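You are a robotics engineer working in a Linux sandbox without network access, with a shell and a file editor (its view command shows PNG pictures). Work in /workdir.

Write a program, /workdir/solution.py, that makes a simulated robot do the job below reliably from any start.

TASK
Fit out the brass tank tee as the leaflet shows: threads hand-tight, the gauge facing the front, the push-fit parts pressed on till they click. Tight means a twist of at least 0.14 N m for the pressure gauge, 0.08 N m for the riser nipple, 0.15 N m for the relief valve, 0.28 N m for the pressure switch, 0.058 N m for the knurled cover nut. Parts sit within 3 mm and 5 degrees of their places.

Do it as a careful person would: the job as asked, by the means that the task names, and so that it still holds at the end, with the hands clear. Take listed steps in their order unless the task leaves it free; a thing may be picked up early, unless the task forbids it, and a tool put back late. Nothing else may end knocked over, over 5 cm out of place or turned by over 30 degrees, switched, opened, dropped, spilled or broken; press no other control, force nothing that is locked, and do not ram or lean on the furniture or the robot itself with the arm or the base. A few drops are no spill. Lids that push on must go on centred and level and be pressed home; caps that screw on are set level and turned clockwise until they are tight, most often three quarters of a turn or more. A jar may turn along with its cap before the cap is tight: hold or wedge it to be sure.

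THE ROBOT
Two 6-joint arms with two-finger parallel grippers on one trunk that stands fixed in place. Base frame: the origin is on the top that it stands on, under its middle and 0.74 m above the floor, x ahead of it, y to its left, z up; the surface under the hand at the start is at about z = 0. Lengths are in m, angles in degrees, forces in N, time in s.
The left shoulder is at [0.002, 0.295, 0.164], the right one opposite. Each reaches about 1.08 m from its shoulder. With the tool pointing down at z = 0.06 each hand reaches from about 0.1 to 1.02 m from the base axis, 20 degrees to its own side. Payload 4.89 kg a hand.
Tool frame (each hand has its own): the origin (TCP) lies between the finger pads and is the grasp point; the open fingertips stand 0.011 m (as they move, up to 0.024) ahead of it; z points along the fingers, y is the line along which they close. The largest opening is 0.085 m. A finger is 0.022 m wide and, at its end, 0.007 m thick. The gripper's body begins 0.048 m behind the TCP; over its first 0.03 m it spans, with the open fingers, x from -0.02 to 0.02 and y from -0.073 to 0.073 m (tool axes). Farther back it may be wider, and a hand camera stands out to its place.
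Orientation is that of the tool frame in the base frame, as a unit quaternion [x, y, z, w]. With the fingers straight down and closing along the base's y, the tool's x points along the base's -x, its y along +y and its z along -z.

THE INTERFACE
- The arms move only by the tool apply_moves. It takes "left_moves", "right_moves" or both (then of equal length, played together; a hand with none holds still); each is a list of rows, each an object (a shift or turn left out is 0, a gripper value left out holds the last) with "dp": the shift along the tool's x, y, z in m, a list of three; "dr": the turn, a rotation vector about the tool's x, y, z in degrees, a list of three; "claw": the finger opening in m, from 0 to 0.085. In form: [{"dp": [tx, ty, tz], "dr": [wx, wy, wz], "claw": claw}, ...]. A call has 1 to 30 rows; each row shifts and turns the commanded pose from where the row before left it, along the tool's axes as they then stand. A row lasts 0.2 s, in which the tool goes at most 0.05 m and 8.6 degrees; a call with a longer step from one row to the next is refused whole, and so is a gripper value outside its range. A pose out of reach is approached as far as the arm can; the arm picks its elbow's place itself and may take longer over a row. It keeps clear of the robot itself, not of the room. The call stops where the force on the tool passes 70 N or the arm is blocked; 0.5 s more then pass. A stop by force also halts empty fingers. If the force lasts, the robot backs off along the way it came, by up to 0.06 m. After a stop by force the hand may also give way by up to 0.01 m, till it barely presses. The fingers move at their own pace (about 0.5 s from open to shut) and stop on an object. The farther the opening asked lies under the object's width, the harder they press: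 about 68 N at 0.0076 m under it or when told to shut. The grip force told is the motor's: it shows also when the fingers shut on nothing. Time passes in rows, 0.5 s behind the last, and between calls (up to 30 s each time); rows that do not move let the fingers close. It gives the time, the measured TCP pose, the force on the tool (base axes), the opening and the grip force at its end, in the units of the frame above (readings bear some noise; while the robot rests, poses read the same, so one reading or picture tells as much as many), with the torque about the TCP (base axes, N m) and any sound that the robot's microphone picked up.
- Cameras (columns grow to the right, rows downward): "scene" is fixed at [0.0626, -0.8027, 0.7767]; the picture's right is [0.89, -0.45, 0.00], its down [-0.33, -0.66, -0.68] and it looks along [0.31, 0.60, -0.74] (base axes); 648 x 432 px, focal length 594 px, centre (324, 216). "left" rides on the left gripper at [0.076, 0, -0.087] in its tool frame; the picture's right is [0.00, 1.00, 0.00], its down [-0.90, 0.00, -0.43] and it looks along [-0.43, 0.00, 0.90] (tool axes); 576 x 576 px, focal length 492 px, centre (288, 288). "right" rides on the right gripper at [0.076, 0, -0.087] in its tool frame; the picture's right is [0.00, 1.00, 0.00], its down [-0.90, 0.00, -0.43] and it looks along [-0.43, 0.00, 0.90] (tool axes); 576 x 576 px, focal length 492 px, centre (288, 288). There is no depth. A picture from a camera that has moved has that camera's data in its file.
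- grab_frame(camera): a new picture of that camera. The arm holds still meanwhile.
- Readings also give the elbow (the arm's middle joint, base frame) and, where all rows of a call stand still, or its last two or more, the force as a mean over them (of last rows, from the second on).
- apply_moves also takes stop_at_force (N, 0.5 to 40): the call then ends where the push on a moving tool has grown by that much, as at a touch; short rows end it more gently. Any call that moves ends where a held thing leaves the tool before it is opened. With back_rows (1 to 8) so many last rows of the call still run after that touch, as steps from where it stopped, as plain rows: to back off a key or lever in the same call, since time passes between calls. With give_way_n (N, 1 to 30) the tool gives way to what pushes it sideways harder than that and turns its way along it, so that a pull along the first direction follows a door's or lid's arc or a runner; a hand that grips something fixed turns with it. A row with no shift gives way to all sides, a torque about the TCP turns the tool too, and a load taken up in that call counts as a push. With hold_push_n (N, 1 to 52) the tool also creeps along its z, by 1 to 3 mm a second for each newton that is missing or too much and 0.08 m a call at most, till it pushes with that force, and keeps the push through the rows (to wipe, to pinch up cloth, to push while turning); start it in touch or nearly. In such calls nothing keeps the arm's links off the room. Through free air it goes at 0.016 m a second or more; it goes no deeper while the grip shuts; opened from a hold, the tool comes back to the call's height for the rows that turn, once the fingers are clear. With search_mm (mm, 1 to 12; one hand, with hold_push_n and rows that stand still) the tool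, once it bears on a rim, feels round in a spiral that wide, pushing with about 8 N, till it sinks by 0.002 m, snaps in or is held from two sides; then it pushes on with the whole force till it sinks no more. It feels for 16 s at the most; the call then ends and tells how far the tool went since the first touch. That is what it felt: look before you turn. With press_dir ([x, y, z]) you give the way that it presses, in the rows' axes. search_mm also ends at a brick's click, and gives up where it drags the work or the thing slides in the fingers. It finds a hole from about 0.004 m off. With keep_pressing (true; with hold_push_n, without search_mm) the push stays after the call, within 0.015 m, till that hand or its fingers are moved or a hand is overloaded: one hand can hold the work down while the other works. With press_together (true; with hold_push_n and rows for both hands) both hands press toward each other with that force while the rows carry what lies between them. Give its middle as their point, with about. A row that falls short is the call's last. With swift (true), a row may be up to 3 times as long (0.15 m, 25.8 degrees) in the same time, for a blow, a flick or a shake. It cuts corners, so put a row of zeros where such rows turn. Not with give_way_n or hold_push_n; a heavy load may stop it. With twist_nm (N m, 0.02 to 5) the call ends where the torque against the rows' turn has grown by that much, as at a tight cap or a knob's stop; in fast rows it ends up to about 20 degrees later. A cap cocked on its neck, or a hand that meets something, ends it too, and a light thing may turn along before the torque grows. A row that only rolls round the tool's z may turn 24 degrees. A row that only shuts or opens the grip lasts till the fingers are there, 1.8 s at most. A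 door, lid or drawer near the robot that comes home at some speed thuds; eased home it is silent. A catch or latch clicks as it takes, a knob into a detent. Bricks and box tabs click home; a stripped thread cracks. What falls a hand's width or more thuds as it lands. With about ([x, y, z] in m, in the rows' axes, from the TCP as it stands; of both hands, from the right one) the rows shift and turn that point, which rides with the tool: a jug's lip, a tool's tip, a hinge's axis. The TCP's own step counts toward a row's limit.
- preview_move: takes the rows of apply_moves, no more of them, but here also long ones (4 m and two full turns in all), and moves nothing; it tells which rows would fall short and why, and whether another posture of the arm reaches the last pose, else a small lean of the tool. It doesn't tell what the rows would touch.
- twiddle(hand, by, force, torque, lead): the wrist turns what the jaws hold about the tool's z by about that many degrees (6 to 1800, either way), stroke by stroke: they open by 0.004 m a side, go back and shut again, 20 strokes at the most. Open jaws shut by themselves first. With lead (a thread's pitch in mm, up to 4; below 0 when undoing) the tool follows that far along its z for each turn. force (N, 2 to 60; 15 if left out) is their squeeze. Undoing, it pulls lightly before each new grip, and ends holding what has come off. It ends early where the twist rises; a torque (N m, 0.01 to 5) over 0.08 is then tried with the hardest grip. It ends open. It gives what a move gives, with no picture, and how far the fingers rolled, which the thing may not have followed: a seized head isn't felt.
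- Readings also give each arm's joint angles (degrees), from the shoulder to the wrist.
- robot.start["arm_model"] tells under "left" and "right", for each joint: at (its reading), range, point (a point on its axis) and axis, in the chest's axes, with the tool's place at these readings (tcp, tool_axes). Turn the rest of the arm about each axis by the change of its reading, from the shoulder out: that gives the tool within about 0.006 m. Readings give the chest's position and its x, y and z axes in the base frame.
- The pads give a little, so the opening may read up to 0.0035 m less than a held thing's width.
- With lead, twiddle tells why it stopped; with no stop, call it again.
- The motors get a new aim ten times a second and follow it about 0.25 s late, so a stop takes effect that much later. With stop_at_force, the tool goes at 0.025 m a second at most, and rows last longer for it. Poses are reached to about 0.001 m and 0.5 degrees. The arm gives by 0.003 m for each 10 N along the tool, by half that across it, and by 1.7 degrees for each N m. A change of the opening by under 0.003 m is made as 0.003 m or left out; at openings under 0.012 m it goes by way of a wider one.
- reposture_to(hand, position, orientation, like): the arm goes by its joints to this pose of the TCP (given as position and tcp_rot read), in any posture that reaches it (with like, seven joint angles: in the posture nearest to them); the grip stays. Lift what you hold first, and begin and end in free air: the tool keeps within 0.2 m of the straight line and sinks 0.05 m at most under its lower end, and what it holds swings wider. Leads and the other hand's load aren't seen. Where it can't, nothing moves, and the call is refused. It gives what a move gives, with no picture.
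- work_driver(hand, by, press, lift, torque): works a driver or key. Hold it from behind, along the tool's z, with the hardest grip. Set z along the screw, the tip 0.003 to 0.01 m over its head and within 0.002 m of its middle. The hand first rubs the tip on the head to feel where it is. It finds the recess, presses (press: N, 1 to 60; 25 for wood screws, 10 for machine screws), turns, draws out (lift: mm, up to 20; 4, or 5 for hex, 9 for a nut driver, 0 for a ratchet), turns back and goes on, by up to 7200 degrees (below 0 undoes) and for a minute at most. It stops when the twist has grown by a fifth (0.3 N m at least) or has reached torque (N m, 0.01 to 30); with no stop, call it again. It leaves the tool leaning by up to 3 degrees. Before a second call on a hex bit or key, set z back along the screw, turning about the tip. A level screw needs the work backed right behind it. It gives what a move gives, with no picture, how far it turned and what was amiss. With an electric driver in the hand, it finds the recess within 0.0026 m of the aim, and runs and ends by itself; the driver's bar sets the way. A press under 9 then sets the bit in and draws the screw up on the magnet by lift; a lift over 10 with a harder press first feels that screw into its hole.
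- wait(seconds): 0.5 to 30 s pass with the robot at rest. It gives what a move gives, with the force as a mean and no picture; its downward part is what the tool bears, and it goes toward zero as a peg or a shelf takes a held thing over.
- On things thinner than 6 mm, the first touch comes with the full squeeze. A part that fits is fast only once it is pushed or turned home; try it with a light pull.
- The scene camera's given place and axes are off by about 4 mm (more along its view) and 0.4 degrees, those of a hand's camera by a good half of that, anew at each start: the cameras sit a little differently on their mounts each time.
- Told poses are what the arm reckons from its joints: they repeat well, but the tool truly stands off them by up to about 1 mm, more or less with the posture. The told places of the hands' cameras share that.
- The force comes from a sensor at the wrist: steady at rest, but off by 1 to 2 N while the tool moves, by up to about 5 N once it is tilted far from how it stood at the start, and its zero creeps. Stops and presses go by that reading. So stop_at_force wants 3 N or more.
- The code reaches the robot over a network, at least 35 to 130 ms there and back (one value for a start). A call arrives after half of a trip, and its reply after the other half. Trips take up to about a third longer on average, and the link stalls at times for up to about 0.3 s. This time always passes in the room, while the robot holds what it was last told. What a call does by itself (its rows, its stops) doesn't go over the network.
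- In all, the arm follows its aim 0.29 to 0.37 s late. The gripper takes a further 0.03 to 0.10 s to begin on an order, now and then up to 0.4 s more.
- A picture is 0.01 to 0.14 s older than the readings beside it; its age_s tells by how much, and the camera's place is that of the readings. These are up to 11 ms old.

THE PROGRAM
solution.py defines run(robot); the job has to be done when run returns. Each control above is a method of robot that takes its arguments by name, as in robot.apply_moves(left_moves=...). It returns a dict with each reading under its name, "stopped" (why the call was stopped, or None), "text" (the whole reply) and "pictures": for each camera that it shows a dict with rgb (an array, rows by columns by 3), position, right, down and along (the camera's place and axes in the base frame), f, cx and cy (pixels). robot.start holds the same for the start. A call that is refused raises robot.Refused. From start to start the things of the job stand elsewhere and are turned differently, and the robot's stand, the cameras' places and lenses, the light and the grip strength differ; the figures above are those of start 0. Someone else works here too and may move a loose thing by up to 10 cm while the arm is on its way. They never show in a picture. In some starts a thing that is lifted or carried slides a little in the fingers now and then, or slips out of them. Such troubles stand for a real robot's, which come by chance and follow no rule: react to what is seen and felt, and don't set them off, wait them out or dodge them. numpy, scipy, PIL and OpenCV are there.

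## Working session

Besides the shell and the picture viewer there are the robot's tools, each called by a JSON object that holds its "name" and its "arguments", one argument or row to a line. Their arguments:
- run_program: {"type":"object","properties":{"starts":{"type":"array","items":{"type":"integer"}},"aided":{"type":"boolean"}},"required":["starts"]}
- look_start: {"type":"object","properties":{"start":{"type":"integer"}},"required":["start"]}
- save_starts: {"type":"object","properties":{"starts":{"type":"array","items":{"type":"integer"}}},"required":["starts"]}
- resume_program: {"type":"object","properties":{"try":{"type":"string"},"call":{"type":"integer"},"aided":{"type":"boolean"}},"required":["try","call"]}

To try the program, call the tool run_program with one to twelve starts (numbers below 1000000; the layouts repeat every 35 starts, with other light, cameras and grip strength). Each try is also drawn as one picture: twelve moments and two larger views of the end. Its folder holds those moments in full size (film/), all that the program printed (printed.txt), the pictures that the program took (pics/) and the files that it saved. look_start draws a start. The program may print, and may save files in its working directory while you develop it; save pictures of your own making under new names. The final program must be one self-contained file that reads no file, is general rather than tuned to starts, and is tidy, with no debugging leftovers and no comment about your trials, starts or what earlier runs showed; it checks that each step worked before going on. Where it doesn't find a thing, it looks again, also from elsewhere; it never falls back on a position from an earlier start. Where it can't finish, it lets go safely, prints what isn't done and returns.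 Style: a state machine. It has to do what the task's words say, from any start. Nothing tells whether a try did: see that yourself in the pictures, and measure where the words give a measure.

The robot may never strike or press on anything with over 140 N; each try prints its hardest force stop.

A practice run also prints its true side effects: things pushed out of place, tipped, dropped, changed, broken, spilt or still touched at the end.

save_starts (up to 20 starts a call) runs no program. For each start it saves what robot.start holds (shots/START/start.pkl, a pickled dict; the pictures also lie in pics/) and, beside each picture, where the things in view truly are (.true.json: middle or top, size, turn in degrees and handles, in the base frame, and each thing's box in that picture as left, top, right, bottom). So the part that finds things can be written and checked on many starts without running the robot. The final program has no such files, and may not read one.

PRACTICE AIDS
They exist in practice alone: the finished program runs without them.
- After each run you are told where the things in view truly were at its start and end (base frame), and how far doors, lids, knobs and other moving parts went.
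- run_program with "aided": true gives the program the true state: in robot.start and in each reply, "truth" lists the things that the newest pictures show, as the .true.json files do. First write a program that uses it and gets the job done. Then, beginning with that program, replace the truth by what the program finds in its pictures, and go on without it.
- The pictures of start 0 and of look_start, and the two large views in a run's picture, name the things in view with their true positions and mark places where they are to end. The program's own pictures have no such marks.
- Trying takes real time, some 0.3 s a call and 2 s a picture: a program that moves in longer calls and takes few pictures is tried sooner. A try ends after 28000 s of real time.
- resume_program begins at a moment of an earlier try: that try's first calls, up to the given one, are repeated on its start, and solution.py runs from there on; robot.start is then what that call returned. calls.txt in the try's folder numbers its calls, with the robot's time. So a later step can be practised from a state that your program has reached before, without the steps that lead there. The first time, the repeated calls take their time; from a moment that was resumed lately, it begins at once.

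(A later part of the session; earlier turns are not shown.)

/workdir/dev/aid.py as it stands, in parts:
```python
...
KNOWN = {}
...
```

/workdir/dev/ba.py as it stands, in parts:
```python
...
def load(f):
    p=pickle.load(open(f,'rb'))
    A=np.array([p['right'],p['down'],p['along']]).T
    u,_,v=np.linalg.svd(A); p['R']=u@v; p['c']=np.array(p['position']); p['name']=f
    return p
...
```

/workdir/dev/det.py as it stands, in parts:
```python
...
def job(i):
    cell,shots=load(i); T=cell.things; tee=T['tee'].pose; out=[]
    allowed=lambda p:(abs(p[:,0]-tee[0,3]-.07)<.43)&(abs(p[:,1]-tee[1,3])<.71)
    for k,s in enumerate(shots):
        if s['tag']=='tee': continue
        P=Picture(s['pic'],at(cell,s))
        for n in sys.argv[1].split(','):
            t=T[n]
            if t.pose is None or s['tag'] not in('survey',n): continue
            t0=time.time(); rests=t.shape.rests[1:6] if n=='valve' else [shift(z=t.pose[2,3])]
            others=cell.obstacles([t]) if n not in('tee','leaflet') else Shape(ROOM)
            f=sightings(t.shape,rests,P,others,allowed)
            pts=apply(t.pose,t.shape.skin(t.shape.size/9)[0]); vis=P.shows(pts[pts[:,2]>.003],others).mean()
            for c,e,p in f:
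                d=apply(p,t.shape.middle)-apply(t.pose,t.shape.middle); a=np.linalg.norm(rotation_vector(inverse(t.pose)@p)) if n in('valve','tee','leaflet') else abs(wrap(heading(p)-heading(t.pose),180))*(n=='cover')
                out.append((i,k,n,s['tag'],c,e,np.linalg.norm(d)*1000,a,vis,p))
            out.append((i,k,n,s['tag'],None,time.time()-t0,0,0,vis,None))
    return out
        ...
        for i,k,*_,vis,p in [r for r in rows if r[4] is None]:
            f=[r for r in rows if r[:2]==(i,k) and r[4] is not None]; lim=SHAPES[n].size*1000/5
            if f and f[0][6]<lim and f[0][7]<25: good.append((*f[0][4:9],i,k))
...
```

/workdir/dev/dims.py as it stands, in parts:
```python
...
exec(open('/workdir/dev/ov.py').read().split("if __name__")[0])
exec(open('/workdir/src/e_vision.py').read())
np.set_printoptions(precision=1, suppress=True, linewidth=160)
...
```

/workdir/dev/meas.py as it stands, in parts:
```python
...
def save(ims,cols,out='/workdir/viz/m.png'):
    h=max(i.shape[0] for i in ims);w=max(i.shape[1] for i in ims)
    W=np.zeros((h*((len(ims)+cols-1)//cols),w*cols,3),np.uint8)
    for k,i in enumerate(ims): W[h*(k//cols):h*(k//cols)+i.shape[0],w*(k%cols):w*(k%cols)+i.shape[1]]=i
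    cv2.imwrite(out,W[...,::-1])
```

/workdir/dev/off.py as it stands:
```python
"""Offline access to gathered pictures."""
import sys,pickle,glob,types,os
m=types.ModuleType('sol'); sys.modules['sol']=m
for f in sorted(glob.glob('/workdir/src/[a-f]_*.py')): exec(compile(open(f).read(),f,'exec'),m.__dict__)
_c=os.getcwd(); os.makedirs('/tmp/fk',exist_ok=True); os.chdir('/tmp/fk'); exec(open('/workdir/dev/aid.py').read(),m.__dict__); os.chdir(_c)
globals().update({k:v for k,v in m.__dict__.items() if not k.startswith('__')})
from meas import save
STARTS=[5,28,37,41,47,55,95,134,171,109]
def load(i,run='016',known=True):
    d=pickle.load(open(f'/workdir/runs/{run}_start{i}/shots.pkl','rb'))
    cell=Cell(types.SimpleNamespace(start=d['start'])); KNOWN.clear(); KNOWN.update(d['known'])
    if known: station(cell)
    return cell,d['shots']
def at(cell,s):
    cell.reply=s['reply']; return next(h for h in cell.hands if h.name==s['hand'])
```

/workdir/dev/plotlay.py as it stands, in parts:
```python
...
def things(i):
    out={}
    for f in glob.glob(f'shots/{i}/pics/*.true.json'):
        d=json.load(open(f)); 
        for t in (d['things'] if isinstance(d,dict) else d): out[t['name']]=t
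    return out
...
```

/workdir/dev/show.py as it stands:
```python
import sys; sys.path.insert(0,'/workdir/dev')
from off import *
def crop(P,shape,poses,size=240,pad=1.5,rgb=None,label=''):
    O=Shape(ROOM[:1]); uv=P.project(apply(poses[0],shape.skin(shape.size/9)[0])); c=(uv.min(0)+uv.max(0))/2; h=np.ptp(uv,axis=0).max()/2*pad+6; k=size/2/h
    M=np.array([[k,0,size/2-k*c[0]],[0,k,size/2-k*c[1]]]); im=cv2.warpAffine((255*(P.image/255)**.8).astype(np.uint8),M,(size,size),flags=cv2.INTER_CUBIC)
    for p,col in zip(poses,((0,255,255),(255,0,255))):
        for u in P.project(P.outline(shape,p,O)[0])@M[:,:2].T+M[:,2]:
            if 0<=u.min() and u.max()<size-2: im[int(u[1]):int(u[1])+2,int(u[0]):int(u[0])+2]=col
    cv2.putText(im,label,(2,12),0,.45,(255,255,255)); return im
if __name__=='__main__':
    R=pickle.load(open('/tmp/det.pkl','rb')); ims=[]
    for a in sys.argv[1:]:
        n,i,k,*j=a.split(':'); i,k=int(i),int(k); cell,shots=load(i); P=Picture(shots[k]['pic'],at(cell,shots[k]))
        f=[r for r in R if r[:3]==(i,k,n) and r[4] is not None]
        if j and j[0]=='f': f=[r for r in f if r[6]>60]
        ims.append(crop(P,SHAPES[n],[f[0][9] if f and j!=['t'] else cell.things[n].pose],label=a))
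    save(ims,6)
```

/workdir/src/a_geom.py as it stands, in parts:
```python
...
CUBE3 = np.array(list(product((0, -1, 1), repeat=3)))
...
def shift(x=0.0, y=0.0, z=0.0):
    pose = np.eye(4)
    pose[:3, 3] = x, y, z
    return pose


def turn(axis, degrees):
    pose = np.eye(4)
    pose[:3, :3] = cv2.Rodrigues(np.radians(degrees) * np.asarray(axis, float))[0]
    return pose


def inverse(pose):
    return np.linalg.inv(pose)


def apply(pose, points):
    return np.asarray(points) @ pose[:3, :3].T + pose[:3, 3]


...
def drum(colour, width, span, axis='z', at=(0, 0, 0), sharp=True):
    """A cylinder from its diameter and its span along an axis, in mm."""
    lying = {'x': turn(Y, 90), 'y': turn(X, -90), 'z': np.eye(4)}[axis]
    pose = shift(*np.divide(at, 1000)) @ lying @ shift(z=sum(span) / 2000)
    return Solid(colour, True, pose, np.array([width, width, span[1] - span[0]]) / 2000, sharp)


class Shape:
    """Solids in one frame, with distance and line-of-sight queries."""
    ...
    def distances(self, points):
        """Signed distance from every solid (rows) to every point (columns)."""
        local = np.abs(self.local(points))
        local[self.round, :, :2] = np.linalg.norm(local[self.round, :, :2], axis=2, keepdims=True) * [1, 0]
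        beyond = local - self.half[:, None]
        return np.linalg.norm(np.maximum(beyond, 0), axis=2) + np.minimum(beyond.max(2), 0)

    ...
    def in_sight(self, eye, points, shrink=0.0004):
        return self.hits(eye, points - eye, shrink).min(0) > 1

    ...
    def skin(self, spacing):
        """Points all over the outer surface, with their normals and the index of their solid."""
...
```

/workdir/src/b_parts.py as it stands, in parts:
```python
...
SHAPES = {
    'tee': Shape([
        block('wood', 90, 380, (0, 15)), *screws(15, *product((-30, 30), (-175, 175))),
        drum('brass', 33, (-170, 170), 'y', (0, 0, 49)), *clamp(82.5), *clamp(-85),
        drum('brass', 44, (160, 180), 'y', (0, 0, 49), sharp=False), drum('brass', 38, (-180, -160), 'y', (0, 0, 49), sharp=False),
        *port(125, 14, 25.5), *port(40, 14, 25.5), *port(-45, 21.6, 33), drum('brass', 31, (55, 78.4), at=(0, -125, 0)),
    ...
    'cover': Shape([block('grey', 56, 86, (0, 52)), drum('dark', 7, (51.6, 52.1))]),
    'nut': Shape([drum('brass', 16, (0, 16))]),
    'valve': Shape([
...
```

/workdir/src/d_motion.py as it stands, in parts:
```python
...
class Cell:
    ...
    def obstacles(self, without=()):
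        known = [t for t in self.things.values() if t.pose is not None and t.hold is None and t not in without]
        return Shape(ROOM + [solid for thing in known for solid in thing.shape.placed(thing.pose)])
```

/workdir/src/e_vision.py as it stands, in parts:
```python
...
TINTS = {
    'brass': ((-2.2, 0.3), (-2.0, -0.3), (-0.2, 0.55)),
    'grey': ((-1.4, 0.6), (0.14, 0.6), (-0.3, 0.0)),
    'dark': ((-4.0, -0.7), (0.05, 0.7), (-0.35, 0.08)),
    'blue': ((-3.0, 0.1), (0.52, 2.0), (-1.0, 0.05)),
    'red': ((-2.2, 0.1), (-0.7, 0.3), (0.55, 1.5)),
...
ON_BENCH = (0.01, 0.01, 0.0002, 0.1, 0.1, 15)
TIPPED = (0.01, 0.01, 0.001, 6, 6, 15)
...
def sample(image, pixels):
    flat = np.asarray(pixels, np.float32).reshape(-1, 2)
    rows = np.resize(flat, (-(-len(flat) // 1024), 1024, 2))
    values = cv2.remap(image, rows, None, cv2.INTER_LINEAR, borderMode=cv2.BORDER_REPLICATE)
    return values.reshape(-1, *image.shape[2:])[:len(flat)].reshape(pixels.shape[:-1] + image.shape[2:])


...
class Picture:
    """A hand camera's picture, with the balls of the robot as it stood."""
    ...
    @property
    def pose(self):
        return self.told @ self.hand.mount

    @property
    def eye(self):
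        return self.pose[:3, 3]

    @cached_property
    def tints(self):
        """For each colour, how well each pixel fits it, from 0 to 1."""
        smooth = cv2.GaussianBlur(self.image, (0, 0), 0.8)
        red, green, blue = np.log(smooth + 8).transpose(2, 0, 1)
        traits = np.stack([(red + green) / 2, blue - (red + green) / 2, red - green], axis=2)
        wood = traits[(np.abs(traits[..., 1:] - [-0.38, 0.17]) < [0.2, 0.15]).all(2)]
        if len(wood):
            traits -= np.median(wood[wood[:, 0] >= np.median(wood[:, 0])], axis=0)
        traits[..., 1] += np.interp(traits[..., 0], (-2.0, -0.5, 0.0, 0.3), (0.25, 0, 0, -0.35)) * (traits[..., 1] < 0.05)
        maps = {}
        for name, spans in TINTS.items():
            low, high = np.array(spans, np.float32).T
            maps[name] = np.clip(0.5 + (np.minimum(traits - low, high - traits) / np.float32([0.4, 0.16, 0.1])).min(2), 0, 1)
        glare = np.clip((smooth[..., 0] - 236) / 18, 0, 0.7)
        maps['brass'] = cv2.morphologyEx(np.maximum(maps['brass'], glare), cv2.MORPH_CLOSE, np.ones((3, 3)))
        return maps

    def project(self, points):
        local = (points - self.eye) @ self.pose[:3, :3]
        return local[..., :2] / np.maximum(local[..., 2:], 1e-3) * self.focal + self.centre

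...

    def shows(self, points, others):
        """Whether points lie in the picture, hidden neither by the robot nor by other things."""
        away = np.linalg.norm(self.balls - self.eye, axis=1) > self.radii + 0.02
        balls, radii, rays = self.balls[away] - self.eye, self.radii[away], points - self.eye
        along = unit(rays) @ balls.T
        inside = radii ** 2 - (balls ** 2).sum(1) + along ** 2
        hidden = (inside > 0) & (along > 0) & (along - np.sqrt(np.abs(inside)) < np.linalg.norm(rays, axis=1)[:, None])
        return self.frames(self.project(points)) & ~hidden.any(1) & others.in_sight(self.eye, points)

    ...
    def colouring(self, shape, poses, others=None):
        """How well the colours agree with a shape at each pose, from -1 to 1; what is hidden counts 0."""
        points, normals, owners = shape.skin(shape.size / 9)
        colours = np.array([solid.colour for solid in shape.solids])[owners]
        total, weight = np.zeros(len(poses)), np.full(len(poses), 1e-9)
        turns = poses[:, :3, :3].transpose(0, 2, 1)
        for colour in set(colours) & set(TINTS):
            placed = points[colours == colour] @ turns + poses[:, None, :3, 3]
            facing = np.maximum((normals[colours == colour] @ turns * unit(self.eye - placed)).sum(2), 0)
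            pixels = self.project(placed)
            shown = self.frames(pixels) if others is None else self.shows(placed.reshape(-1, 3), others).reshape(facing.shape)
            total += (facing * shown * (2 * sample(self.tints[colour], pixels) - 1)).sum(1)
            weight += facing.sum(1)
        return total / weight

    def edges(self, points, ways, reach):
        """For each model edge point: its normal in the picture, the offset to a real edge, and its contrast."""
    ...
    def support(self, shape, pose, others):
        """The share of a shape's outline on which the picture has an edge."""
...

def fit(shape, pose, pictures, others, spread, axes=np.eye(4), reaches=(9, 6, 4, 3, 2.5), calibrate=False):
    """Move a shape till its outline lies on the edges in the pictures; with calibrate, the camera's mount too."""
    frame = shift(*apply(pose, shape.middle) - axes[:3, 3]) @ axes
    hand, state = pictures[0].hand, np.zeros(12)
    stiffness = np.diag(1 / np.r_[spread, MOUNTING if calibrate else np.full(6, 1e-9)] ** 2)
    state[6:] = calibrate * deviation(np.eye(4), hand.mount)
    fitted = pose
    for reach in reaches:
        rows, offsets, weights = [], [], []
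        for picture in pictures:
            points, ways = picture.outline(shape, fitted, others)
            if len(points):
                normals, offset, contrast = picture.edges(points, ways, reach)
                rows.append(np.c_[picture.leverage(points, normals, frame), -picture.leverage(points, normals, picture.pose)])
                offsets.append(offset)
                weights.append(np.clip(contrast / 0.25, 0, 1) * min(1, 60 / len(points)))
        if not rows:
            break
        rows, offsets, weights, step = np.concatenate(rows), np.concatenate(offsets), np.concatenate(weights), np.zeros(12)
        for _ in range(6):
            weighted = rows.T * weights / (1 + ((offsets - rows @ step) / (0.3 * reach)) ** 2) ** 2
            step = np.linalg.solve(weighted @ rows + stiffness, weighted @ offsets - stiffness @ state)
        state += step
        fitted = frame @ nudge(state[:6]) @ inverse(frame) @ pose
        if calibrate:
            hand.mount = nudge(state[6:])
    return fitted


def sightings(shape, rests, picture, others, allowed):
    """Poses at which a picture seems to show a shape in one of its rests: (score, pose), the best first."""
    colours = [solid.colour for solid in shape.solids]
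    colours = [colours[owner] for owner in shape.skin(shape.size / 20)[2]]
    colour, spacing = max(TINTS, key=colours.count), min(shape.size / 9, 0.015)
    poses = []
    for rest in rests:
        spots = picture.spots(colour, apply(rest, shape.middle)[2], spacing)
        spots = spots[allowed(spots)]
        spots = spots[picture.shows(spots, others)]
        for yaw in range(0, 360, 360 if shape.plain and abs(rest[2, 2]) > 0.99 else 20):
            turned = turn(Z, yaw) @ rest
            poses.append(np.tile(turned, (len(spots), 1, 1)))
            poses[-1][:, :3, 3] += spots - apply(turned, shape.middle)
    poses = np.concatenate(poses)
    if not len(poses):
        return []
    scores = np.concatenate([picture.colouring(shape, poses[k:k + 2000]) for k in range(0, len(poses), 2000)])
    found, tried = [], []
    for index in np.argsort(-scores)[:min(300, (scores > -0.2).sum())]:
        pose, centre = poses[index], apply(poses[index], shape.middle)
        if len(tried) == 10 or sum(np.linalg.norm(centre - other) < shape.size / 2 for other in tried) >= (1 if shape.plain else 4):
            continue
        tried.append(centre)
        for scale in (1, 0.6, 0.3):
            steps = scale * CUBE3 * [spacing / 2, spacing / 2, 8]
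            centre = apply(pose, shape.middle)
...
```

View /workdir/viz/m.png

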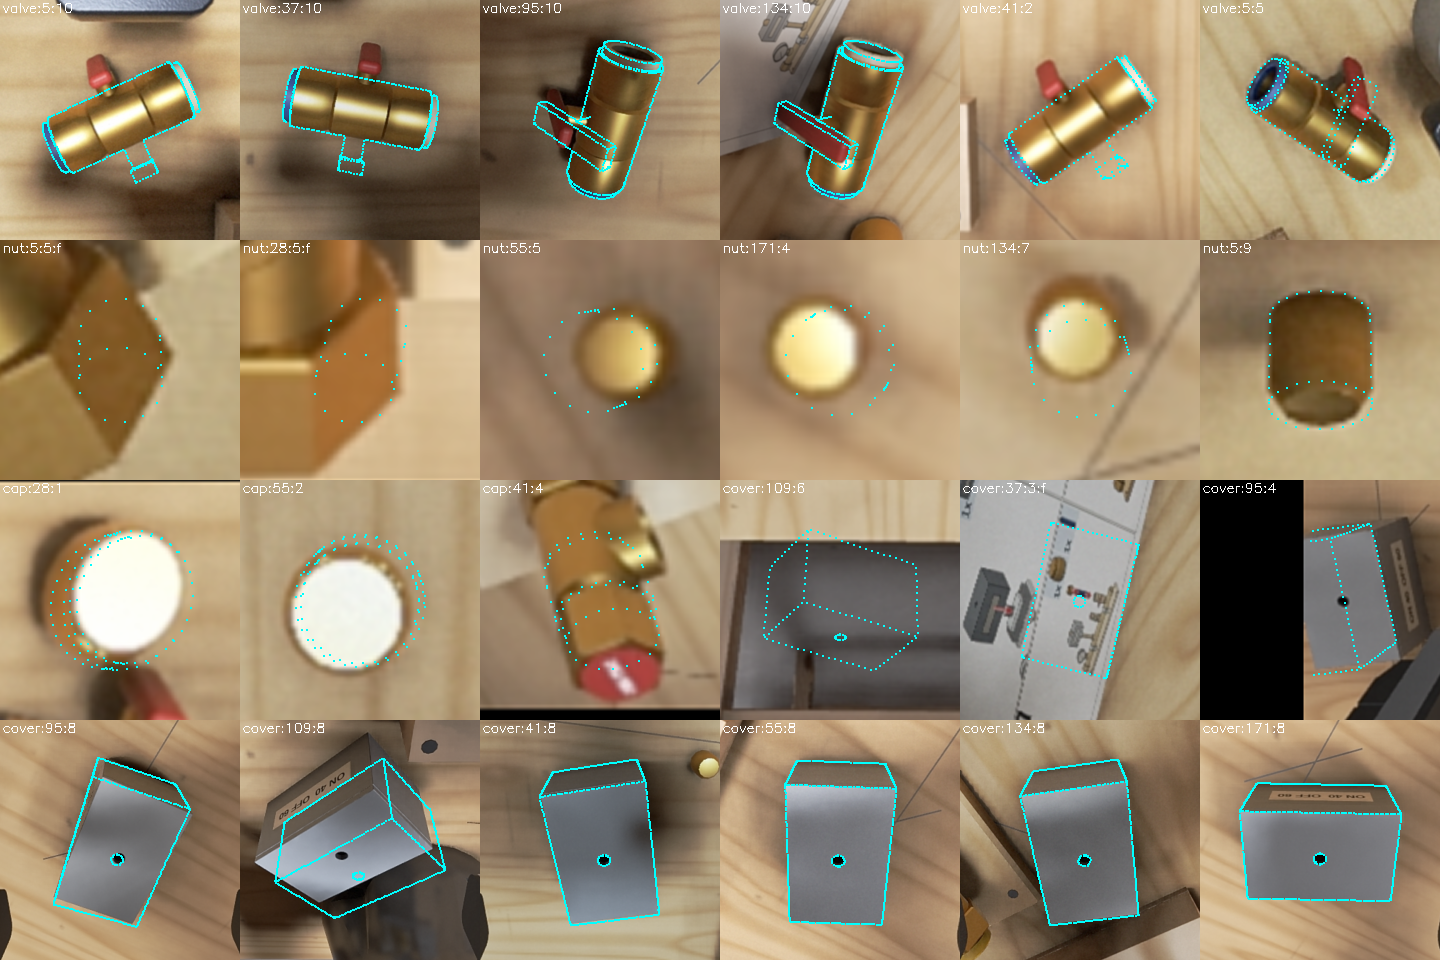

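```bash
cd /workdir; python - <<'E'
s=open('/workdir/src/e_vision.py').read()
s=s.replace("np.clip((smooth[..., 0] - 236) / 18, 0, 0.7)","np.clip((smooth[..., 0] - 234) / 18, 0, 0.8)")
s=s.replace("""            total += (facing * shown * (2 * sample(self.tints[colour], pixels) - 1)).sum(1)
            weight += facing.sum(1)
""","""            share = np.sqrt(facing.sum(1) + 1e-9)
            total += (facing * shown * (2 * sample(self.tints[colour], pixels) - 1)).sum(1) / share
            weight += share
""")
s=s.replace("def shows(self, points, others):","def shows(self, points, others, margin=-0.0004):").replace("others.in_sight(self.eye, points)","others.in_sight(self.eye, points, -margin)")
s=s.replace("picture.shows(spots, others)]","picture.shows(spots, others, 0.004)]")
s=s.replace("axes=np.eye(4), reaches=(9, 6, 4, 3, 2.5), calibrate=False):","slack, axes=np.eye(4), calibrate=False):")
s=s.replace("""    for reach in reaches:
""","""    widest = slack * pictures[0].focal / np.linalg.norm(frame[:3, 3] - pictures[0].eye)
    for reach in np.geomspace(max(widest, 4), 2.5, 6):
""")
i=s.index("    found, tried = [], []")
s=s[:i]+'''    centres, found = poses[:, :3, :3] @ shape.middle + poses[:, :3, 3], []
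    for _ in range(5):
        if scores.max() < -0.1:
            break
        here = np.flatnonzero(np.linalg.norm(centres - centres[scores.argmax()], axis=1) < min(shape.size, 0.15) / 2)
        here = here[np.argsort(-scores[here])]
        firsts = np.sort(np.unique(poses[here, 2, :3].round(2), axis=0, return_index=True)[1])[:3]
        found += [sharpened(shape, pose, picture, others, spacing) for pose in poses[here[firsts]]]
        scores[here] = -1
    found = [pose for pose in found if others.distances(apply(pose, shape.skin(shape.size / 9)[0])).min() > -0.006]
    return sorted([(picture.colouring(shape, p[None], others)[0], picture.support(shape, p, others), p) for p in found], key=lambda sighting: -sighting[0] - sighting[1])


def sharpened(shape, pose, picture, others, spacing):
    """A rough pose bettered by colour and then by edges."""
    for scale in (1, 0.6, 0.3):
        centre, steps = shift(*apply(pose, shape.middle)), scale * CUBE3 * [spacing / 2, spacing / 2, 8]
        near = np.array([shift(x, y) @ centre @ turn(Z, yaw) @ inverse(centre) @ pose for x, y, yaw in steps])
        pose = near[picture.colouring(shape, near).argmax()]
    fits = [fit(shape, pose, [picture], others, ON_BENCH if abs(pose[2, 2]) > 0.99 else TIPPED, slack) for slack in (spacing / 3, 1.5 * spacing)]
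    return max(fits, key=lambda fitted: picture.support(shape, fitted, others))
'''
open('/workdir/src/e_vision.py','w').write(s)
s=open('/workdir/src/b_parts.py').read()
s=s.replace("Shape([drum('brass', 16, (0, 16))])","Shape([drum('brass', 16, (0, 14.3)), drum('brass', 12.8, (14, 16))])")
open('/workdir/src/b_parts.py','w').write(s)
s=open('/workdir/dev/det.py').read()
s=s.replace("<.43)&(abs(p[:,1]-tee[1,3])<.71)","<.40)&(abs(p[:,1]-tee[1,3])<.66)").replace("lim=SHAPES[n].size*1000/5","lim=max(9,min(SHAPES[n].size,.2)*1000/8)")
open('/workdir/dev/det.py','w').write(s)
E
time python dev/det.py nut,cap,cover,valve,tee,leaflet | sed 's/(\([-0-9.]*\))/\1/g'
```

```text
nut survey good 19 starts 9 time 0.21
   col [0.01 0.14 0.4 ] edge [0.54 0.63 0.72] sum [0.65 0.89 1.1 ] mm [2.1 6.4] deg [0. 0.]
   miss [(171, 4, 1.0)]
   false [(0.94, 0.46, 0.48, 5, 5, 596), (0.94, 0.23, 0.71, 134, 2, 652), (0.91, 0.48, 0.43, 5, 5, 606), (0.88, 0.35, 0.54, 5, 5, 613)]
nut nut good 10 starts 10 time 0.22
   col [0.56 0.56 0.67] edge [0.47 0.53 0.61] sum [1.08 1.12 1.27] mm [1.8 5.7] deg [0. 0.]
   miss []
   false []
cap survey good 20 starts 10 time 0.03
   col [-0.04 -0.    0.31] edge [0.35 0.5  0.58] sum [0.31 0.48 0.93] mm [3.  6.1] deg [0. 0.]
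   miss [(37, 0, 1.0), (37, 1, 1.0), (41, 0, 1.0), (55, 2, 1.0), (134, 3, 1.0), (171, 2, 1.0)]
   false [(0.67, 0.17, 0.49, 109, 3, 569), (0.59, 0.29, 0.3, 109, 3, 566), (0.42, 0.24, 0.17, 109, 3, 581), (0.26, -0.06, 0.32, 28, 2, 430)]
cap cap good 9 starts 9 time 0.23
   col [0.53 0.53 0.55] edge [0.56 0.6  0.65] sum [1.13 1.15 1.2 ] mm [2.4 4.5] deg [0. 0.]
   miss [(109, 11, 0.8)]
   false []
cover survey good 18 starts 10 time 0.21
   col [0.49 0.62 0.85] edge [0.75 0.84 0.9 ] sum [1.41 1.51 1.72] mm [2.9 4.3] deg [0.2 0.8]
   miss [(134, 7, 0.7, 0.44, 0.33, 14.74, 9.14)]
   false [(1.34, 0.5, 0.83, 37, 3, 489), (1.0, 0.33, 0.67, 109, 3, 575), (0.94, 0.1, 0.85, 37, 3, 501), (0.9, 0.36, 0.54, 95, 3, 569)]
cover cover good 10 starts 10 time 0.43
   col [0.39 0.46 0.66] edge [0.34 0.58 0.69] sum [0.73 1.05 1.49] mm [2.3 5.1] deg [0.2 0.5]
   miss []
   false [(0.3, 0.11, 0.19, 109, 8, 221), (0.3, 0.03, 0.27, 41, 8, 44), (0.28, -0.11, 0.39, 134, 8, 120), (0.14, -0.03, 0.18, 109, 8, 237)]
valve survey good 14 starts 9 time 0.15
   col [0.18 0.34 0.64] edge [0.67 0.7  0.79] sum [0.97 1.08 1.48] mm [2.6 7.1] deg [3.5 5.9]
   miss [(5, 5, 0.9, 0.31, 0.61, 8.25, 156.16), (28, 1, 1.0), (47, 2, 1.0), (95, 0, 1.0, 0.46, 0.75, 9.57, 153.19), (109, 3, 1.0, 0.13, 0.31, 610.14, 143.23)]
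   false [(0.5, 0.03, 0.47, 47, 1, 198), (0.48, -0.01, 0.49, 5, 6, 289), (0.48, -0.01, 0.48, 5, 6, 285), (0.47, 0.01, 0.46, 41, 3, 50)]
valve valve good 7 starts 7 time 0.84
   col [0.45 0.45 0.59] edge [0.62 0.62 0.64] sum [1.09 1.09 1.21] mm [2.8 4.2] deg [3.2 8.3]
   miss [(5, 10, 0.9, 0.62, 0.67, 2.92, 42.11), (37, 10, 1.0, 0.54, 0.68, 4.05, 54.41), (134, 10, 1.0, 0.42, 0.56, 4.68, 41.09)]
   false [(0.21, 0.02, 0.19, 109, 10, 147), (0.2, 0.01, 0.19, 109, 10, 147)]
tee survey good 20 starts 8 time 0.46
   col [0.11 0.34 0.41] edge [0.68 0.69 0.74] sum [0.82 1.03 1.15] mm [2.7 4.5] deg [0.1 0.3]
   miss [(5, 4, 1.0, 0.09, 0.63, 171.88, 0.02), (5, 5, 1.0, 0.21, 0.67, 6.19, 179.96), (41, 4, 0.9, 0.39, 0.65, 7.13, 180.0), (41, 5, 1.0, 0.39, 0.67, 7.03, 179.97), (47, 3, 0.7, 0.14, 0.66, 7.34, 179.87), (95, 2, 0.8, 0.25, 0.64, 3.57, 179.86), (95, 3, 0.9, 0.03, 0.63, 5.55, 179.74), (134, 4, 0.9, 0.19, 0.66, 171.72, 179.97)]
   false [(0.86, 0.25, 0.61, 109, 4, 81), (0.85, 0.19, 0.66, 134, 4, 172), (0.81, 0.17, 0.64, 134, 5, 171), (0.79, 0.16, 0.63, 109, 4, 170)]
leaflet survey good 5 starts 4 time 0.25
   miss [(5, 4, 0.8, 0.52, 0.52, 126.3, 169.91), (41, 4, 0.7, 0.7, 0.26, 57.8, 176.43)]
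   false [(1.08, 0.27, 0.81, 134, 4, 143), (1.04, 0.52, 0.52, 5, 4, 126), (1.03, 0.37, 0.65, 5, 7, 81), (0.93, 0.09, 0.84, 41, 5, 179)]
real	1m13.998s
user	1m49.730s
sys	0m1.049s
```

```bash
cd /workdir; python - <<'E'
s=open('/workdir/src/a_geom.py').read()
s+='''
    @cached_property
    def looks(self):
        """For each colour: points of the surface, and how fully each shows from every one of the BEARINGS."""
        points, normals, owners = self.skin(self.size / 10)
        colours = np.array([solid.colour for solid in self.solids])[owners]
        eyes = self.middle + 4 * self.size * BEARINGS
        shown = np.maximum(BEARINGS @ normals.T, 0) * [self.in_sight(eye, points) for eye in eyes]
        return {str(colour): (points[colours == colour], shown[:, colours == colour]) for colour in np.unique(colours)}
'''
s=s.replace("RING =","BEARINGS = np.array([(np.sqrt(1 - z * z) * np.cos(2.4 * k), np.sqrt(1 - z * z) * np.sin(2.4 * k), z) for k, z in enumerate(np.linspace(-1, 1, 200))])\nRING =")
open('/workdir/src/a_geom.py','w').write(s)
s=open('/workdir/src/e_vision.py').read()
i=s.index("        points, normals, owners = shape.skin(shape.size / 9)\n        colours"); j=s.index("            pixels = self.project(placed)")
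s=s[:i]+'''        total, weight = np.zeros(len(poses)), np.zeros(len(poses))
        views = np.einsum('nji,nj->ni', poses[:, :3, :3], self.eye - poses[:, :3, 3]) - shape.middle
        bearing = (views @ BEARINGS.T).argmax(1)
        for colour in shape.looks.keys() & TINTS.keys():
            points, facing = shape.looks[colour][0], shape.looks[colour][1][bearing]
            placed = points @ poses[:, :3, :3].transpose(0, 2, 1) + poses[:, None, :3, 3]
'''+s[j:]
s=s.replace("""            share = np.sqrt(facing.sum(1) + 1e-9)
            total += (facing * shown * (2 * sample(self.tints[colour], pixels) - 1)).sum(1) / share
            weight += share
""","""            damping = np.sqrt(facing.sum(1) + 2)
            total += (facing * shown * (2 * sample(self.tints[colour], pixels) - 1)).sum(1) / damping
            weight += facing.sum(1) / damping
""")
s=s.replace("""    colours = [solid.colour for solid in shape.solids]
    colours = [colours[owner] for owner in shape.skin(shape.size / 20)[2]]
    colour, spacing = max(TINTS, key=colours.count), min(shape.size / 9, 0.015)
""","""    colour = max(sorted(shape.looks.keys() & TINTS.keys()), key=lambda name: shape.looks[name][1].sum())
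    spacing = min(shape.size / 9, 0.015)
""")
s=s.replace("def sightings(shape, rests, picture, others, allowed):","def sightings(shape, rests, yaws, picture, others, allowed):")
s=s.replace("for yaw in range(0, 360, 360 if shape.plain and abs(rest[2, 2]) > 0.99 else 20):","for yaw in (0,) if shape.plain and abs(rest[2, 2]) > 0.99 else yaws:")
open('/workdir/src/e_vision.py','w').write(s)
s=open('/workdir/dev/det.py').read()
s=s.replace("sightings(t.shape,rests,P","sightings(t.shape,rests,range(-30,31,10) if n in('tee','leaflet') else range(0,360,20),P")
open('/workdir/dev/det.py','w').write(s)
E
time python dev/det.py nut,cap,cover,valve,tee,leaflet | sed 's/(\([-0-9.]*\))/\1/g';  python dev/show.py valve:5:10 valve:37:10 valve:95:10 valve:134:10 valve:95:0 valve:5:5 leaflet:134:4 leaflet:5:4 leaflet:41:4 leaflet:37:4 leaflet:37:3:t leaflet:109:4
```

```text
nut survey good 20 starts 9 time 0.2
   col [-0.09  0.08  0.37] edge [0.51 0.56 0.71] sum [0.42 0.74 1.04] mm [3.  6.4] deg [0. 0.]
   miss []
   false [(0.94, 0.46, 0.48, 5, 5, 594), (0.87, 0.21, 0.67, 134, 2, 652), (0.84, 0.33, 0.51, 5, 5, 613), (0.83, 0.55, 0.27, 28, 0, 571)]
nut nut good 10 starts 10 time 0.24
   col [0.45 0.46 0.53] edge [0.47 0.53 0.6 ] sum [0.96 1.02 1.13] mm [1.7 5.7] deg [0. 0.]
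   miss []
   false []
cap survey good 20 starts 10 time 0.04
   col [0.19 0.27 0.71] edge [0.48 0.5  0.58] sum [0.67 0.77 1.35] mm [3.  5.6] deg [0. 0.]
   miss [(37, 0, 1.0), (37, 1, 1.0), (41, 0, 1.0), (55, 2, 1.0), (134, 3, 1.0), (171, 2, 1.0), (109, 2, 1.0, 0.45, 0.07, 114.27, 0.0)]
   false [(0.64, 0.34, 0.3, 109, 3, 566), (0.58, 0.2, 0.37, 5, 5, 177), (0.57, 0.25, 0.32, 28, 2, 430), (0.52, 0.06, 0.46, 134, 5, 90)]
cap cap good 10 starts 10 time 0.31
   col [0.37 0.78 0.87] edge [0.37 0.55 0.65] sum [0.75 1.41 1.53] mm [2.7 6.5] deg [0. 0.]
   miss []
   false []
cover survey good 15 starts 10 time 0.19
   col [0.57 0.61 0.78] edge [0.75 0.83 0.9 ] sum [1.4  1.52 1.63] mm [2.8 4.3] deg [0.3 0.8]
   miss [(95, 4, 0.8, 0.59, 0.53, 23.59, 0.14), (134, 7, 0.7, 0.45, 0.47, 19.87, 0.24), (109, 4, 0.8, 0.32, 0.5, 432.01, 45.34)]
   false [(1.23, 0.45, 0.78, 37, 3, 489), (1.09, 0.39, 0.7, 37, 3, 487), (0.92, 0.36, 0.57, 41, 4, 674), (0.9, 0.45, 0.45, 171, 6, 53)]
cover cover good 7 starts 7 time 0.44
   col [0.24 0.27 0.43] edge [0.27 0.34 0.69] sum [0.7  0.79 1.22] mm [ 2.4 11.6] deg [0.3 0.4]
   miss [(55, 8, 1.0, 0.71, 0.48, 18.34, 0.12), (134, 8, 1.0, 0.72, 0.45, 16.32, 0.5), (109, 8, 1.0, 0.39, 0.31, 2.5, 26.57)]
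   false [(0.34, 0.12, 0.21, 109, 8, 49), (0.31, 0.08, 0.22, 134, 8, 117), (0.23, 0.05, 0.18, 109, 8, 229)]
valve survey good 15 starts 9 time 0.15
   col [0.24 0.44 0.57] edge [0.64 0.67 0.79] sum [1.03 1.16 1.33] mm [3.  7.1] deg [3.2 5.9]
   miss [(5, 2, 0.9), (5, 5, 0.9, 0.37, 0.61, 8.25, 156.16), (28, 1, 1.0, 0.49, 0.55, 5.38, 154.94), (95, 0, 1.0, 0.49, 0.75, 9.55, 153.23), (109, 3, 1.0, 0.15, 0.31, 609.62, 144.94)]
   false [(0.62, 0.06, 0.55, 47, 1, 203), (0.47, 0.15, 0.31, 109, 3, 610), (0.45, 0.02, 0.43, 41, 3, 45), (0.45, -0.01, 0.46, 47, 1, 200)]
valve valve good 7 starts 7 time 0.86
   col [0.38 0.41 0.63] edge [0.63 0.63 0.64] sum [1.02 1.05 1.27] mm [2.8 4.2] deg [3.5 4.8]
   miss [(5, 10, 0.9, 0.6, 0.67, 2.91, 42.06), (37, 10, 1.0, 0.53, 0.68, 4.05, 54.41), (134, 10, 1.0, 0.55, 0.56, 4.67, 41.06)]
   false []
tee survey good 37 starts 10 time 0.38
   col [0.07 0.18 0.38] edge [0.49 0.68 0.72] sum [0.71 0.85 1.13] mm [2.4 4.5] deg [0.1 0.8]
   miss []
   false [(0.77, 0.16, 0.61, 109, 4, 81), (0.77, 0.14, 0.63, 109, 4, 170), (0.74, 0.16, 0.58, 55, 5, 169), (0.71, 0.17, 0.54, 95, 5, 166)]
leaflet survey good 8 starts 6 time 0.14
   col [0.46 0.47 0.52] edge [0.68 0.68 0.68] sum [1.15 1.16 1.2 ] mm [1.9 2.3] deg [0.2 0.3]
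   miss []
   false [(1.01, 0.36, 0.65, 55, 4, 139), (0.97, 0.4, 0.57, 134, 4, 79), (0.81, 0.25, 0.56, 171, 4, 120), (0.8, 0.54, 0.26, 5, 4, 75)]
real	1m4.998s
user	1m35.925s
sys	0m0.957s
```

View /workdir/viz/m.png

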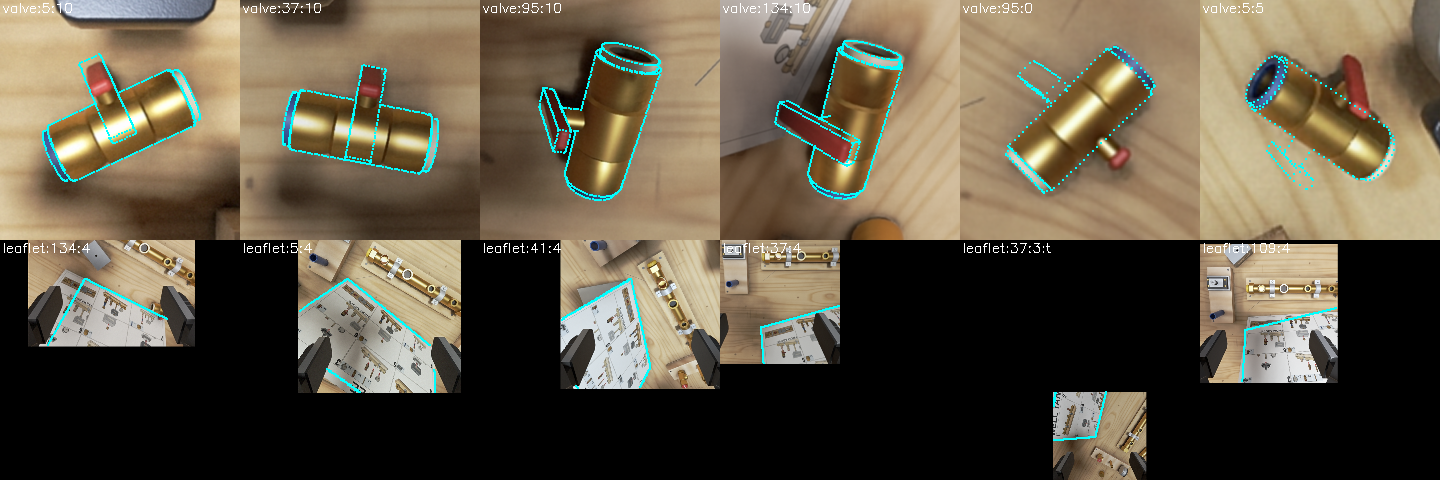

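```bash
cd /workdir; python - <<'E'
s=open('/workdir/src/a_geom.py').read()
s=s.replace('"""For each colour: points of the surface, and how fully each shows from every one of the BEARINGS."""','"""For each colour: points of the surface, their normals, and how fully they show from each of the BEARINGS."""')
s=s.replace("return {str(colour): (points[colours == colour], shown[:, colours == colour]) for colour in np.unique(colours)}","return {str(c): (points[colours == c], normals[colours == c], shown[:, colours == c]) for c in np.unique(colours)}")
s=s.replace("self.skin(self.size / 10)\n        colours","self.skin(self.size / 12)\n        colours")
open('/workdir/src/a_geom.py','w').write(s)
s=open('/workdir/src/e_vision.py').read()
s=s.replace("np.clip((smooth[..., 0] - 234) / 18, 0, 0.8)","np.clip(np.maximum((smooth[..., 0] - 234) / 18, (traits[..., 0] - 0.18) / 0.12), 0, 0.8)")
s=s.replace("""            points, facing = shape.looks[colour][0], shape.looks[colour][1][bearing]
""","""            points, normals, showing = shape.looks[colour]
            # Upright faces mirror the bench, which spoils a grey.
            facing = showing[bearing] * (np.clip(poses[:, 2, :3] @ normals.T, 0.15, 1) if colour == 'grey' else 1)
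""")
s=s.replace("shape.looks[name][1].sum()","shape.looks[name][2].sum()").replace("return_index=True)[1])[:3]","return_index=True)[1])[:6]")
s=s.replace("for scale in (1, 0.6, 0.3):","for scale in (1, 1, 0.5, 0.3):").replace("> 0.75)","> 0.7)")
open('/workdir/src/e_vision.py','w').write(s)
E
time python dev/det.py nut,cap,cover,valve | sed 's/(\([-0-9.]*\))/\1/g'; cat > /tmp/v3.py <<'E'
import sys; sys.path.insert(0,'/workdir/dev')
from show import *
ims=[]
for i,k in((5,10),(37,10),(95,10),(134,10),(41,10),(55,10),(171,10),(28,10)):
    cell,shots=load(i); P=Picture(shots[k]['pic'],at(cell,shots[k])); t=cell.things['valve']; O=cell.obstacles([t]); S=t.shape
    fs=[fit(S,t.pose@turn(Z,r),[P],O,TIPPED,.005) for r in(0,)]; print(i,KNOWN['valve']['centre'],KNOWN['valve']['size'] if 'size' in KNOWN['valve'] else '',P.colouring(S,np.array(fs),O),P.support(S,fs[0],O),fs[0][2,:3])
    ims.append(crop(P,S,fs,340,1.2))
save(ims,4)
E
python /tmp/v3.py
```

```text
nut survey good 20 starts 9 time 0.21
   col [0.02 0.13 0.39] edge [0.49 0.55 0.71] sum [0.51 0.84 1.09] mm [3.  6.2] deg [0. 0.]
   miss []
   false [(0.95, 0.24, 0.72, 134, 2, 652), (0.92, 0.43, 0.48, 5, 5, 594), (0.88, 0.37, 0.51, 5, 5, 613), (0.84, 0.47, 0.36, 28, 0, 578)]
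nut nut good 8 starts 8 time 0.34
   col [0.46 0.5  0.66] edge [0.54 0.56 0.62] sum [1.04 1.12 1.23] mm [1.7 5.7] deg [0. 0.]
   miss [(41, 9, 1.0, 0.59, 0.08, 136.78, 0.0), (95, 9, 1.0, 0.56, 0.23, 71.14, 0.0)]
   false [(0.79, 0.56, 0.23, 95, 9, 71), (0.74, 0.57, 0.17, 95, 9, 60), (0.7, 0.56, 0.14, 95, 9, 34), (0.7, 0.48, 0.22, 95, 9, 48)]
cap survey good 27 starts 10 time 0.05
   col [0.18 0.31 0.62] edge [0.48 0.52 0.58] sum [0.79 0.8  1.15] mm [2.9 6.9] deg [0. 0.]
   miss []
   false [(0.69, 0.39, 0.3, 109, 3, 566), (0.66, 0.18, 0.48, 109, 3, 569), (0.63, 0.31, 0.32, 28, 2, 431), (0.56, 0.1, 0.46, 134, 5, 89)]
cap cap good 10 starts 10 time 0.29
   col [0.42 0.83 0.92] edge [0.46 0.56 0.65] sum [0.87 1.46 1.56] mm [2.6 4.5] deg [0. 0.]
   miss []
   false []
cover survey good 22 starts 10 time 0.24
   col [0.66 0.81 0.95] edge [0.75 0.84 0.9 ] sum [1.54 1.71 1.83] mm [3.2 4.3] deg [0.3 0.8]
   miss []
   false [(1.38, 0.55, 0.83, 37, 3, 489), (1.12, 0.64, 0.48, 171, 6, 51), (1.11, 0.44, 0.67, 171, 3, 604), (1.11, 0.36, 0.74, 5, 3, 538)]
cover cover good 10 starts 10 time 0.44
   col [0.77 0.85 0.9 ] edge [0.58 0.6  0.69] sum [1.45 1.47 1.59] mm [2.2 3.9] deg [0.2 0.6]
   miss []
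   false [(0.93, -0.04, 0.97, 134, 8, 238), (0.79, 0.57, 0.23, 109, 8, 223), (0.72, 0.5, 0.21, 109, 8, 219), (0.63, 0.18, 0.44, 134, 8, 123)]
valve survey good 20 starts 9 time 0.28
   col [0.4  0.52 0.66] edge [0.65 0.67 0.77] sum [1.1  1.25 1.44] mm [3.2 7.1] deg [3.4 5.9]
   miss [(5, 2, 0.9, 0.46, 0.57, 5.94, 151.77), (5, 5, 0.9, 0.48, 0.7, 4.24, 47.8)]
   false [(0.55, -0.03, 0.57, 134, 5, 143), (0.51, 0.14, 0.37, 109, 3, 612), (0.47, 0.15, 0.32, 109, 3, 609), (0.47, 0.06, 0.41, 47, 1, 203)]
valve valve good 7 starts 7 time 1.45
   col [0.54 0.57 0.73] edge [0.62 0.63 0.64] sum [1.18 1.22 1.37] mm [2.8 4.2] deg [3.5 4.7]
   miss [(5, 10, 0.9, 0.55, 0.67, 2.91, 42.05), (37, 10, 1.0, 0.55, 0.67, 3.71, 43.1), (134, 10, 1.0, 0.64, 0.56, 4.67, 41.07)]
   false []
5 [0.111, -0.007, 0.019] [0.048, 0.052, 0.082] [0.6639] 0.7555455866768762 [-0.2846  0.9585  0.0166]
37 [0.121, 0.037, 0.019] [0.048, 0.052, 0.082] [0.7055] 0.7319379689923542 [-0.2862  0.9582  0.0004]
95 [0.363, 0.51, 0.019] [0.048, 0.052, 0.082] [0.5954] 0.6460542590053293 [-0.2892  0.9573 -0.0018]
134 [0.48, 0.003, 0.023] [0.048, 0.052, 0.082] [0.5671] 0.4915940301347464 [-0.3089  0.9497  0.0507]
41 [0.166, 0.06, 0.019] [0.048, 0.052, 0.082] [0.7263] 0.6502207967369984 [-0.223   0.9736  0.048 ]
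55 [0.022, 0.116, 0.019] [0.048, 0.052, 0.082] [0.3712] 0.56647237360193 [-0.2667  0.9587  0.0987]
171 [0.372, 0.278, 0.019] [0.048, 0.052, 0.082] [0.8224] 0.7409604278527662 [-0.2398  0.9708  0.0088]
28 [0.334, 0.28, 0.019] [0.048, 0.052, 0.082] [0.7915] 0.7170827177120717 [-0.2639  0.9644  0.0137]
real	0m54.403s
user	1m19.420s
sys	0m0.576s
```

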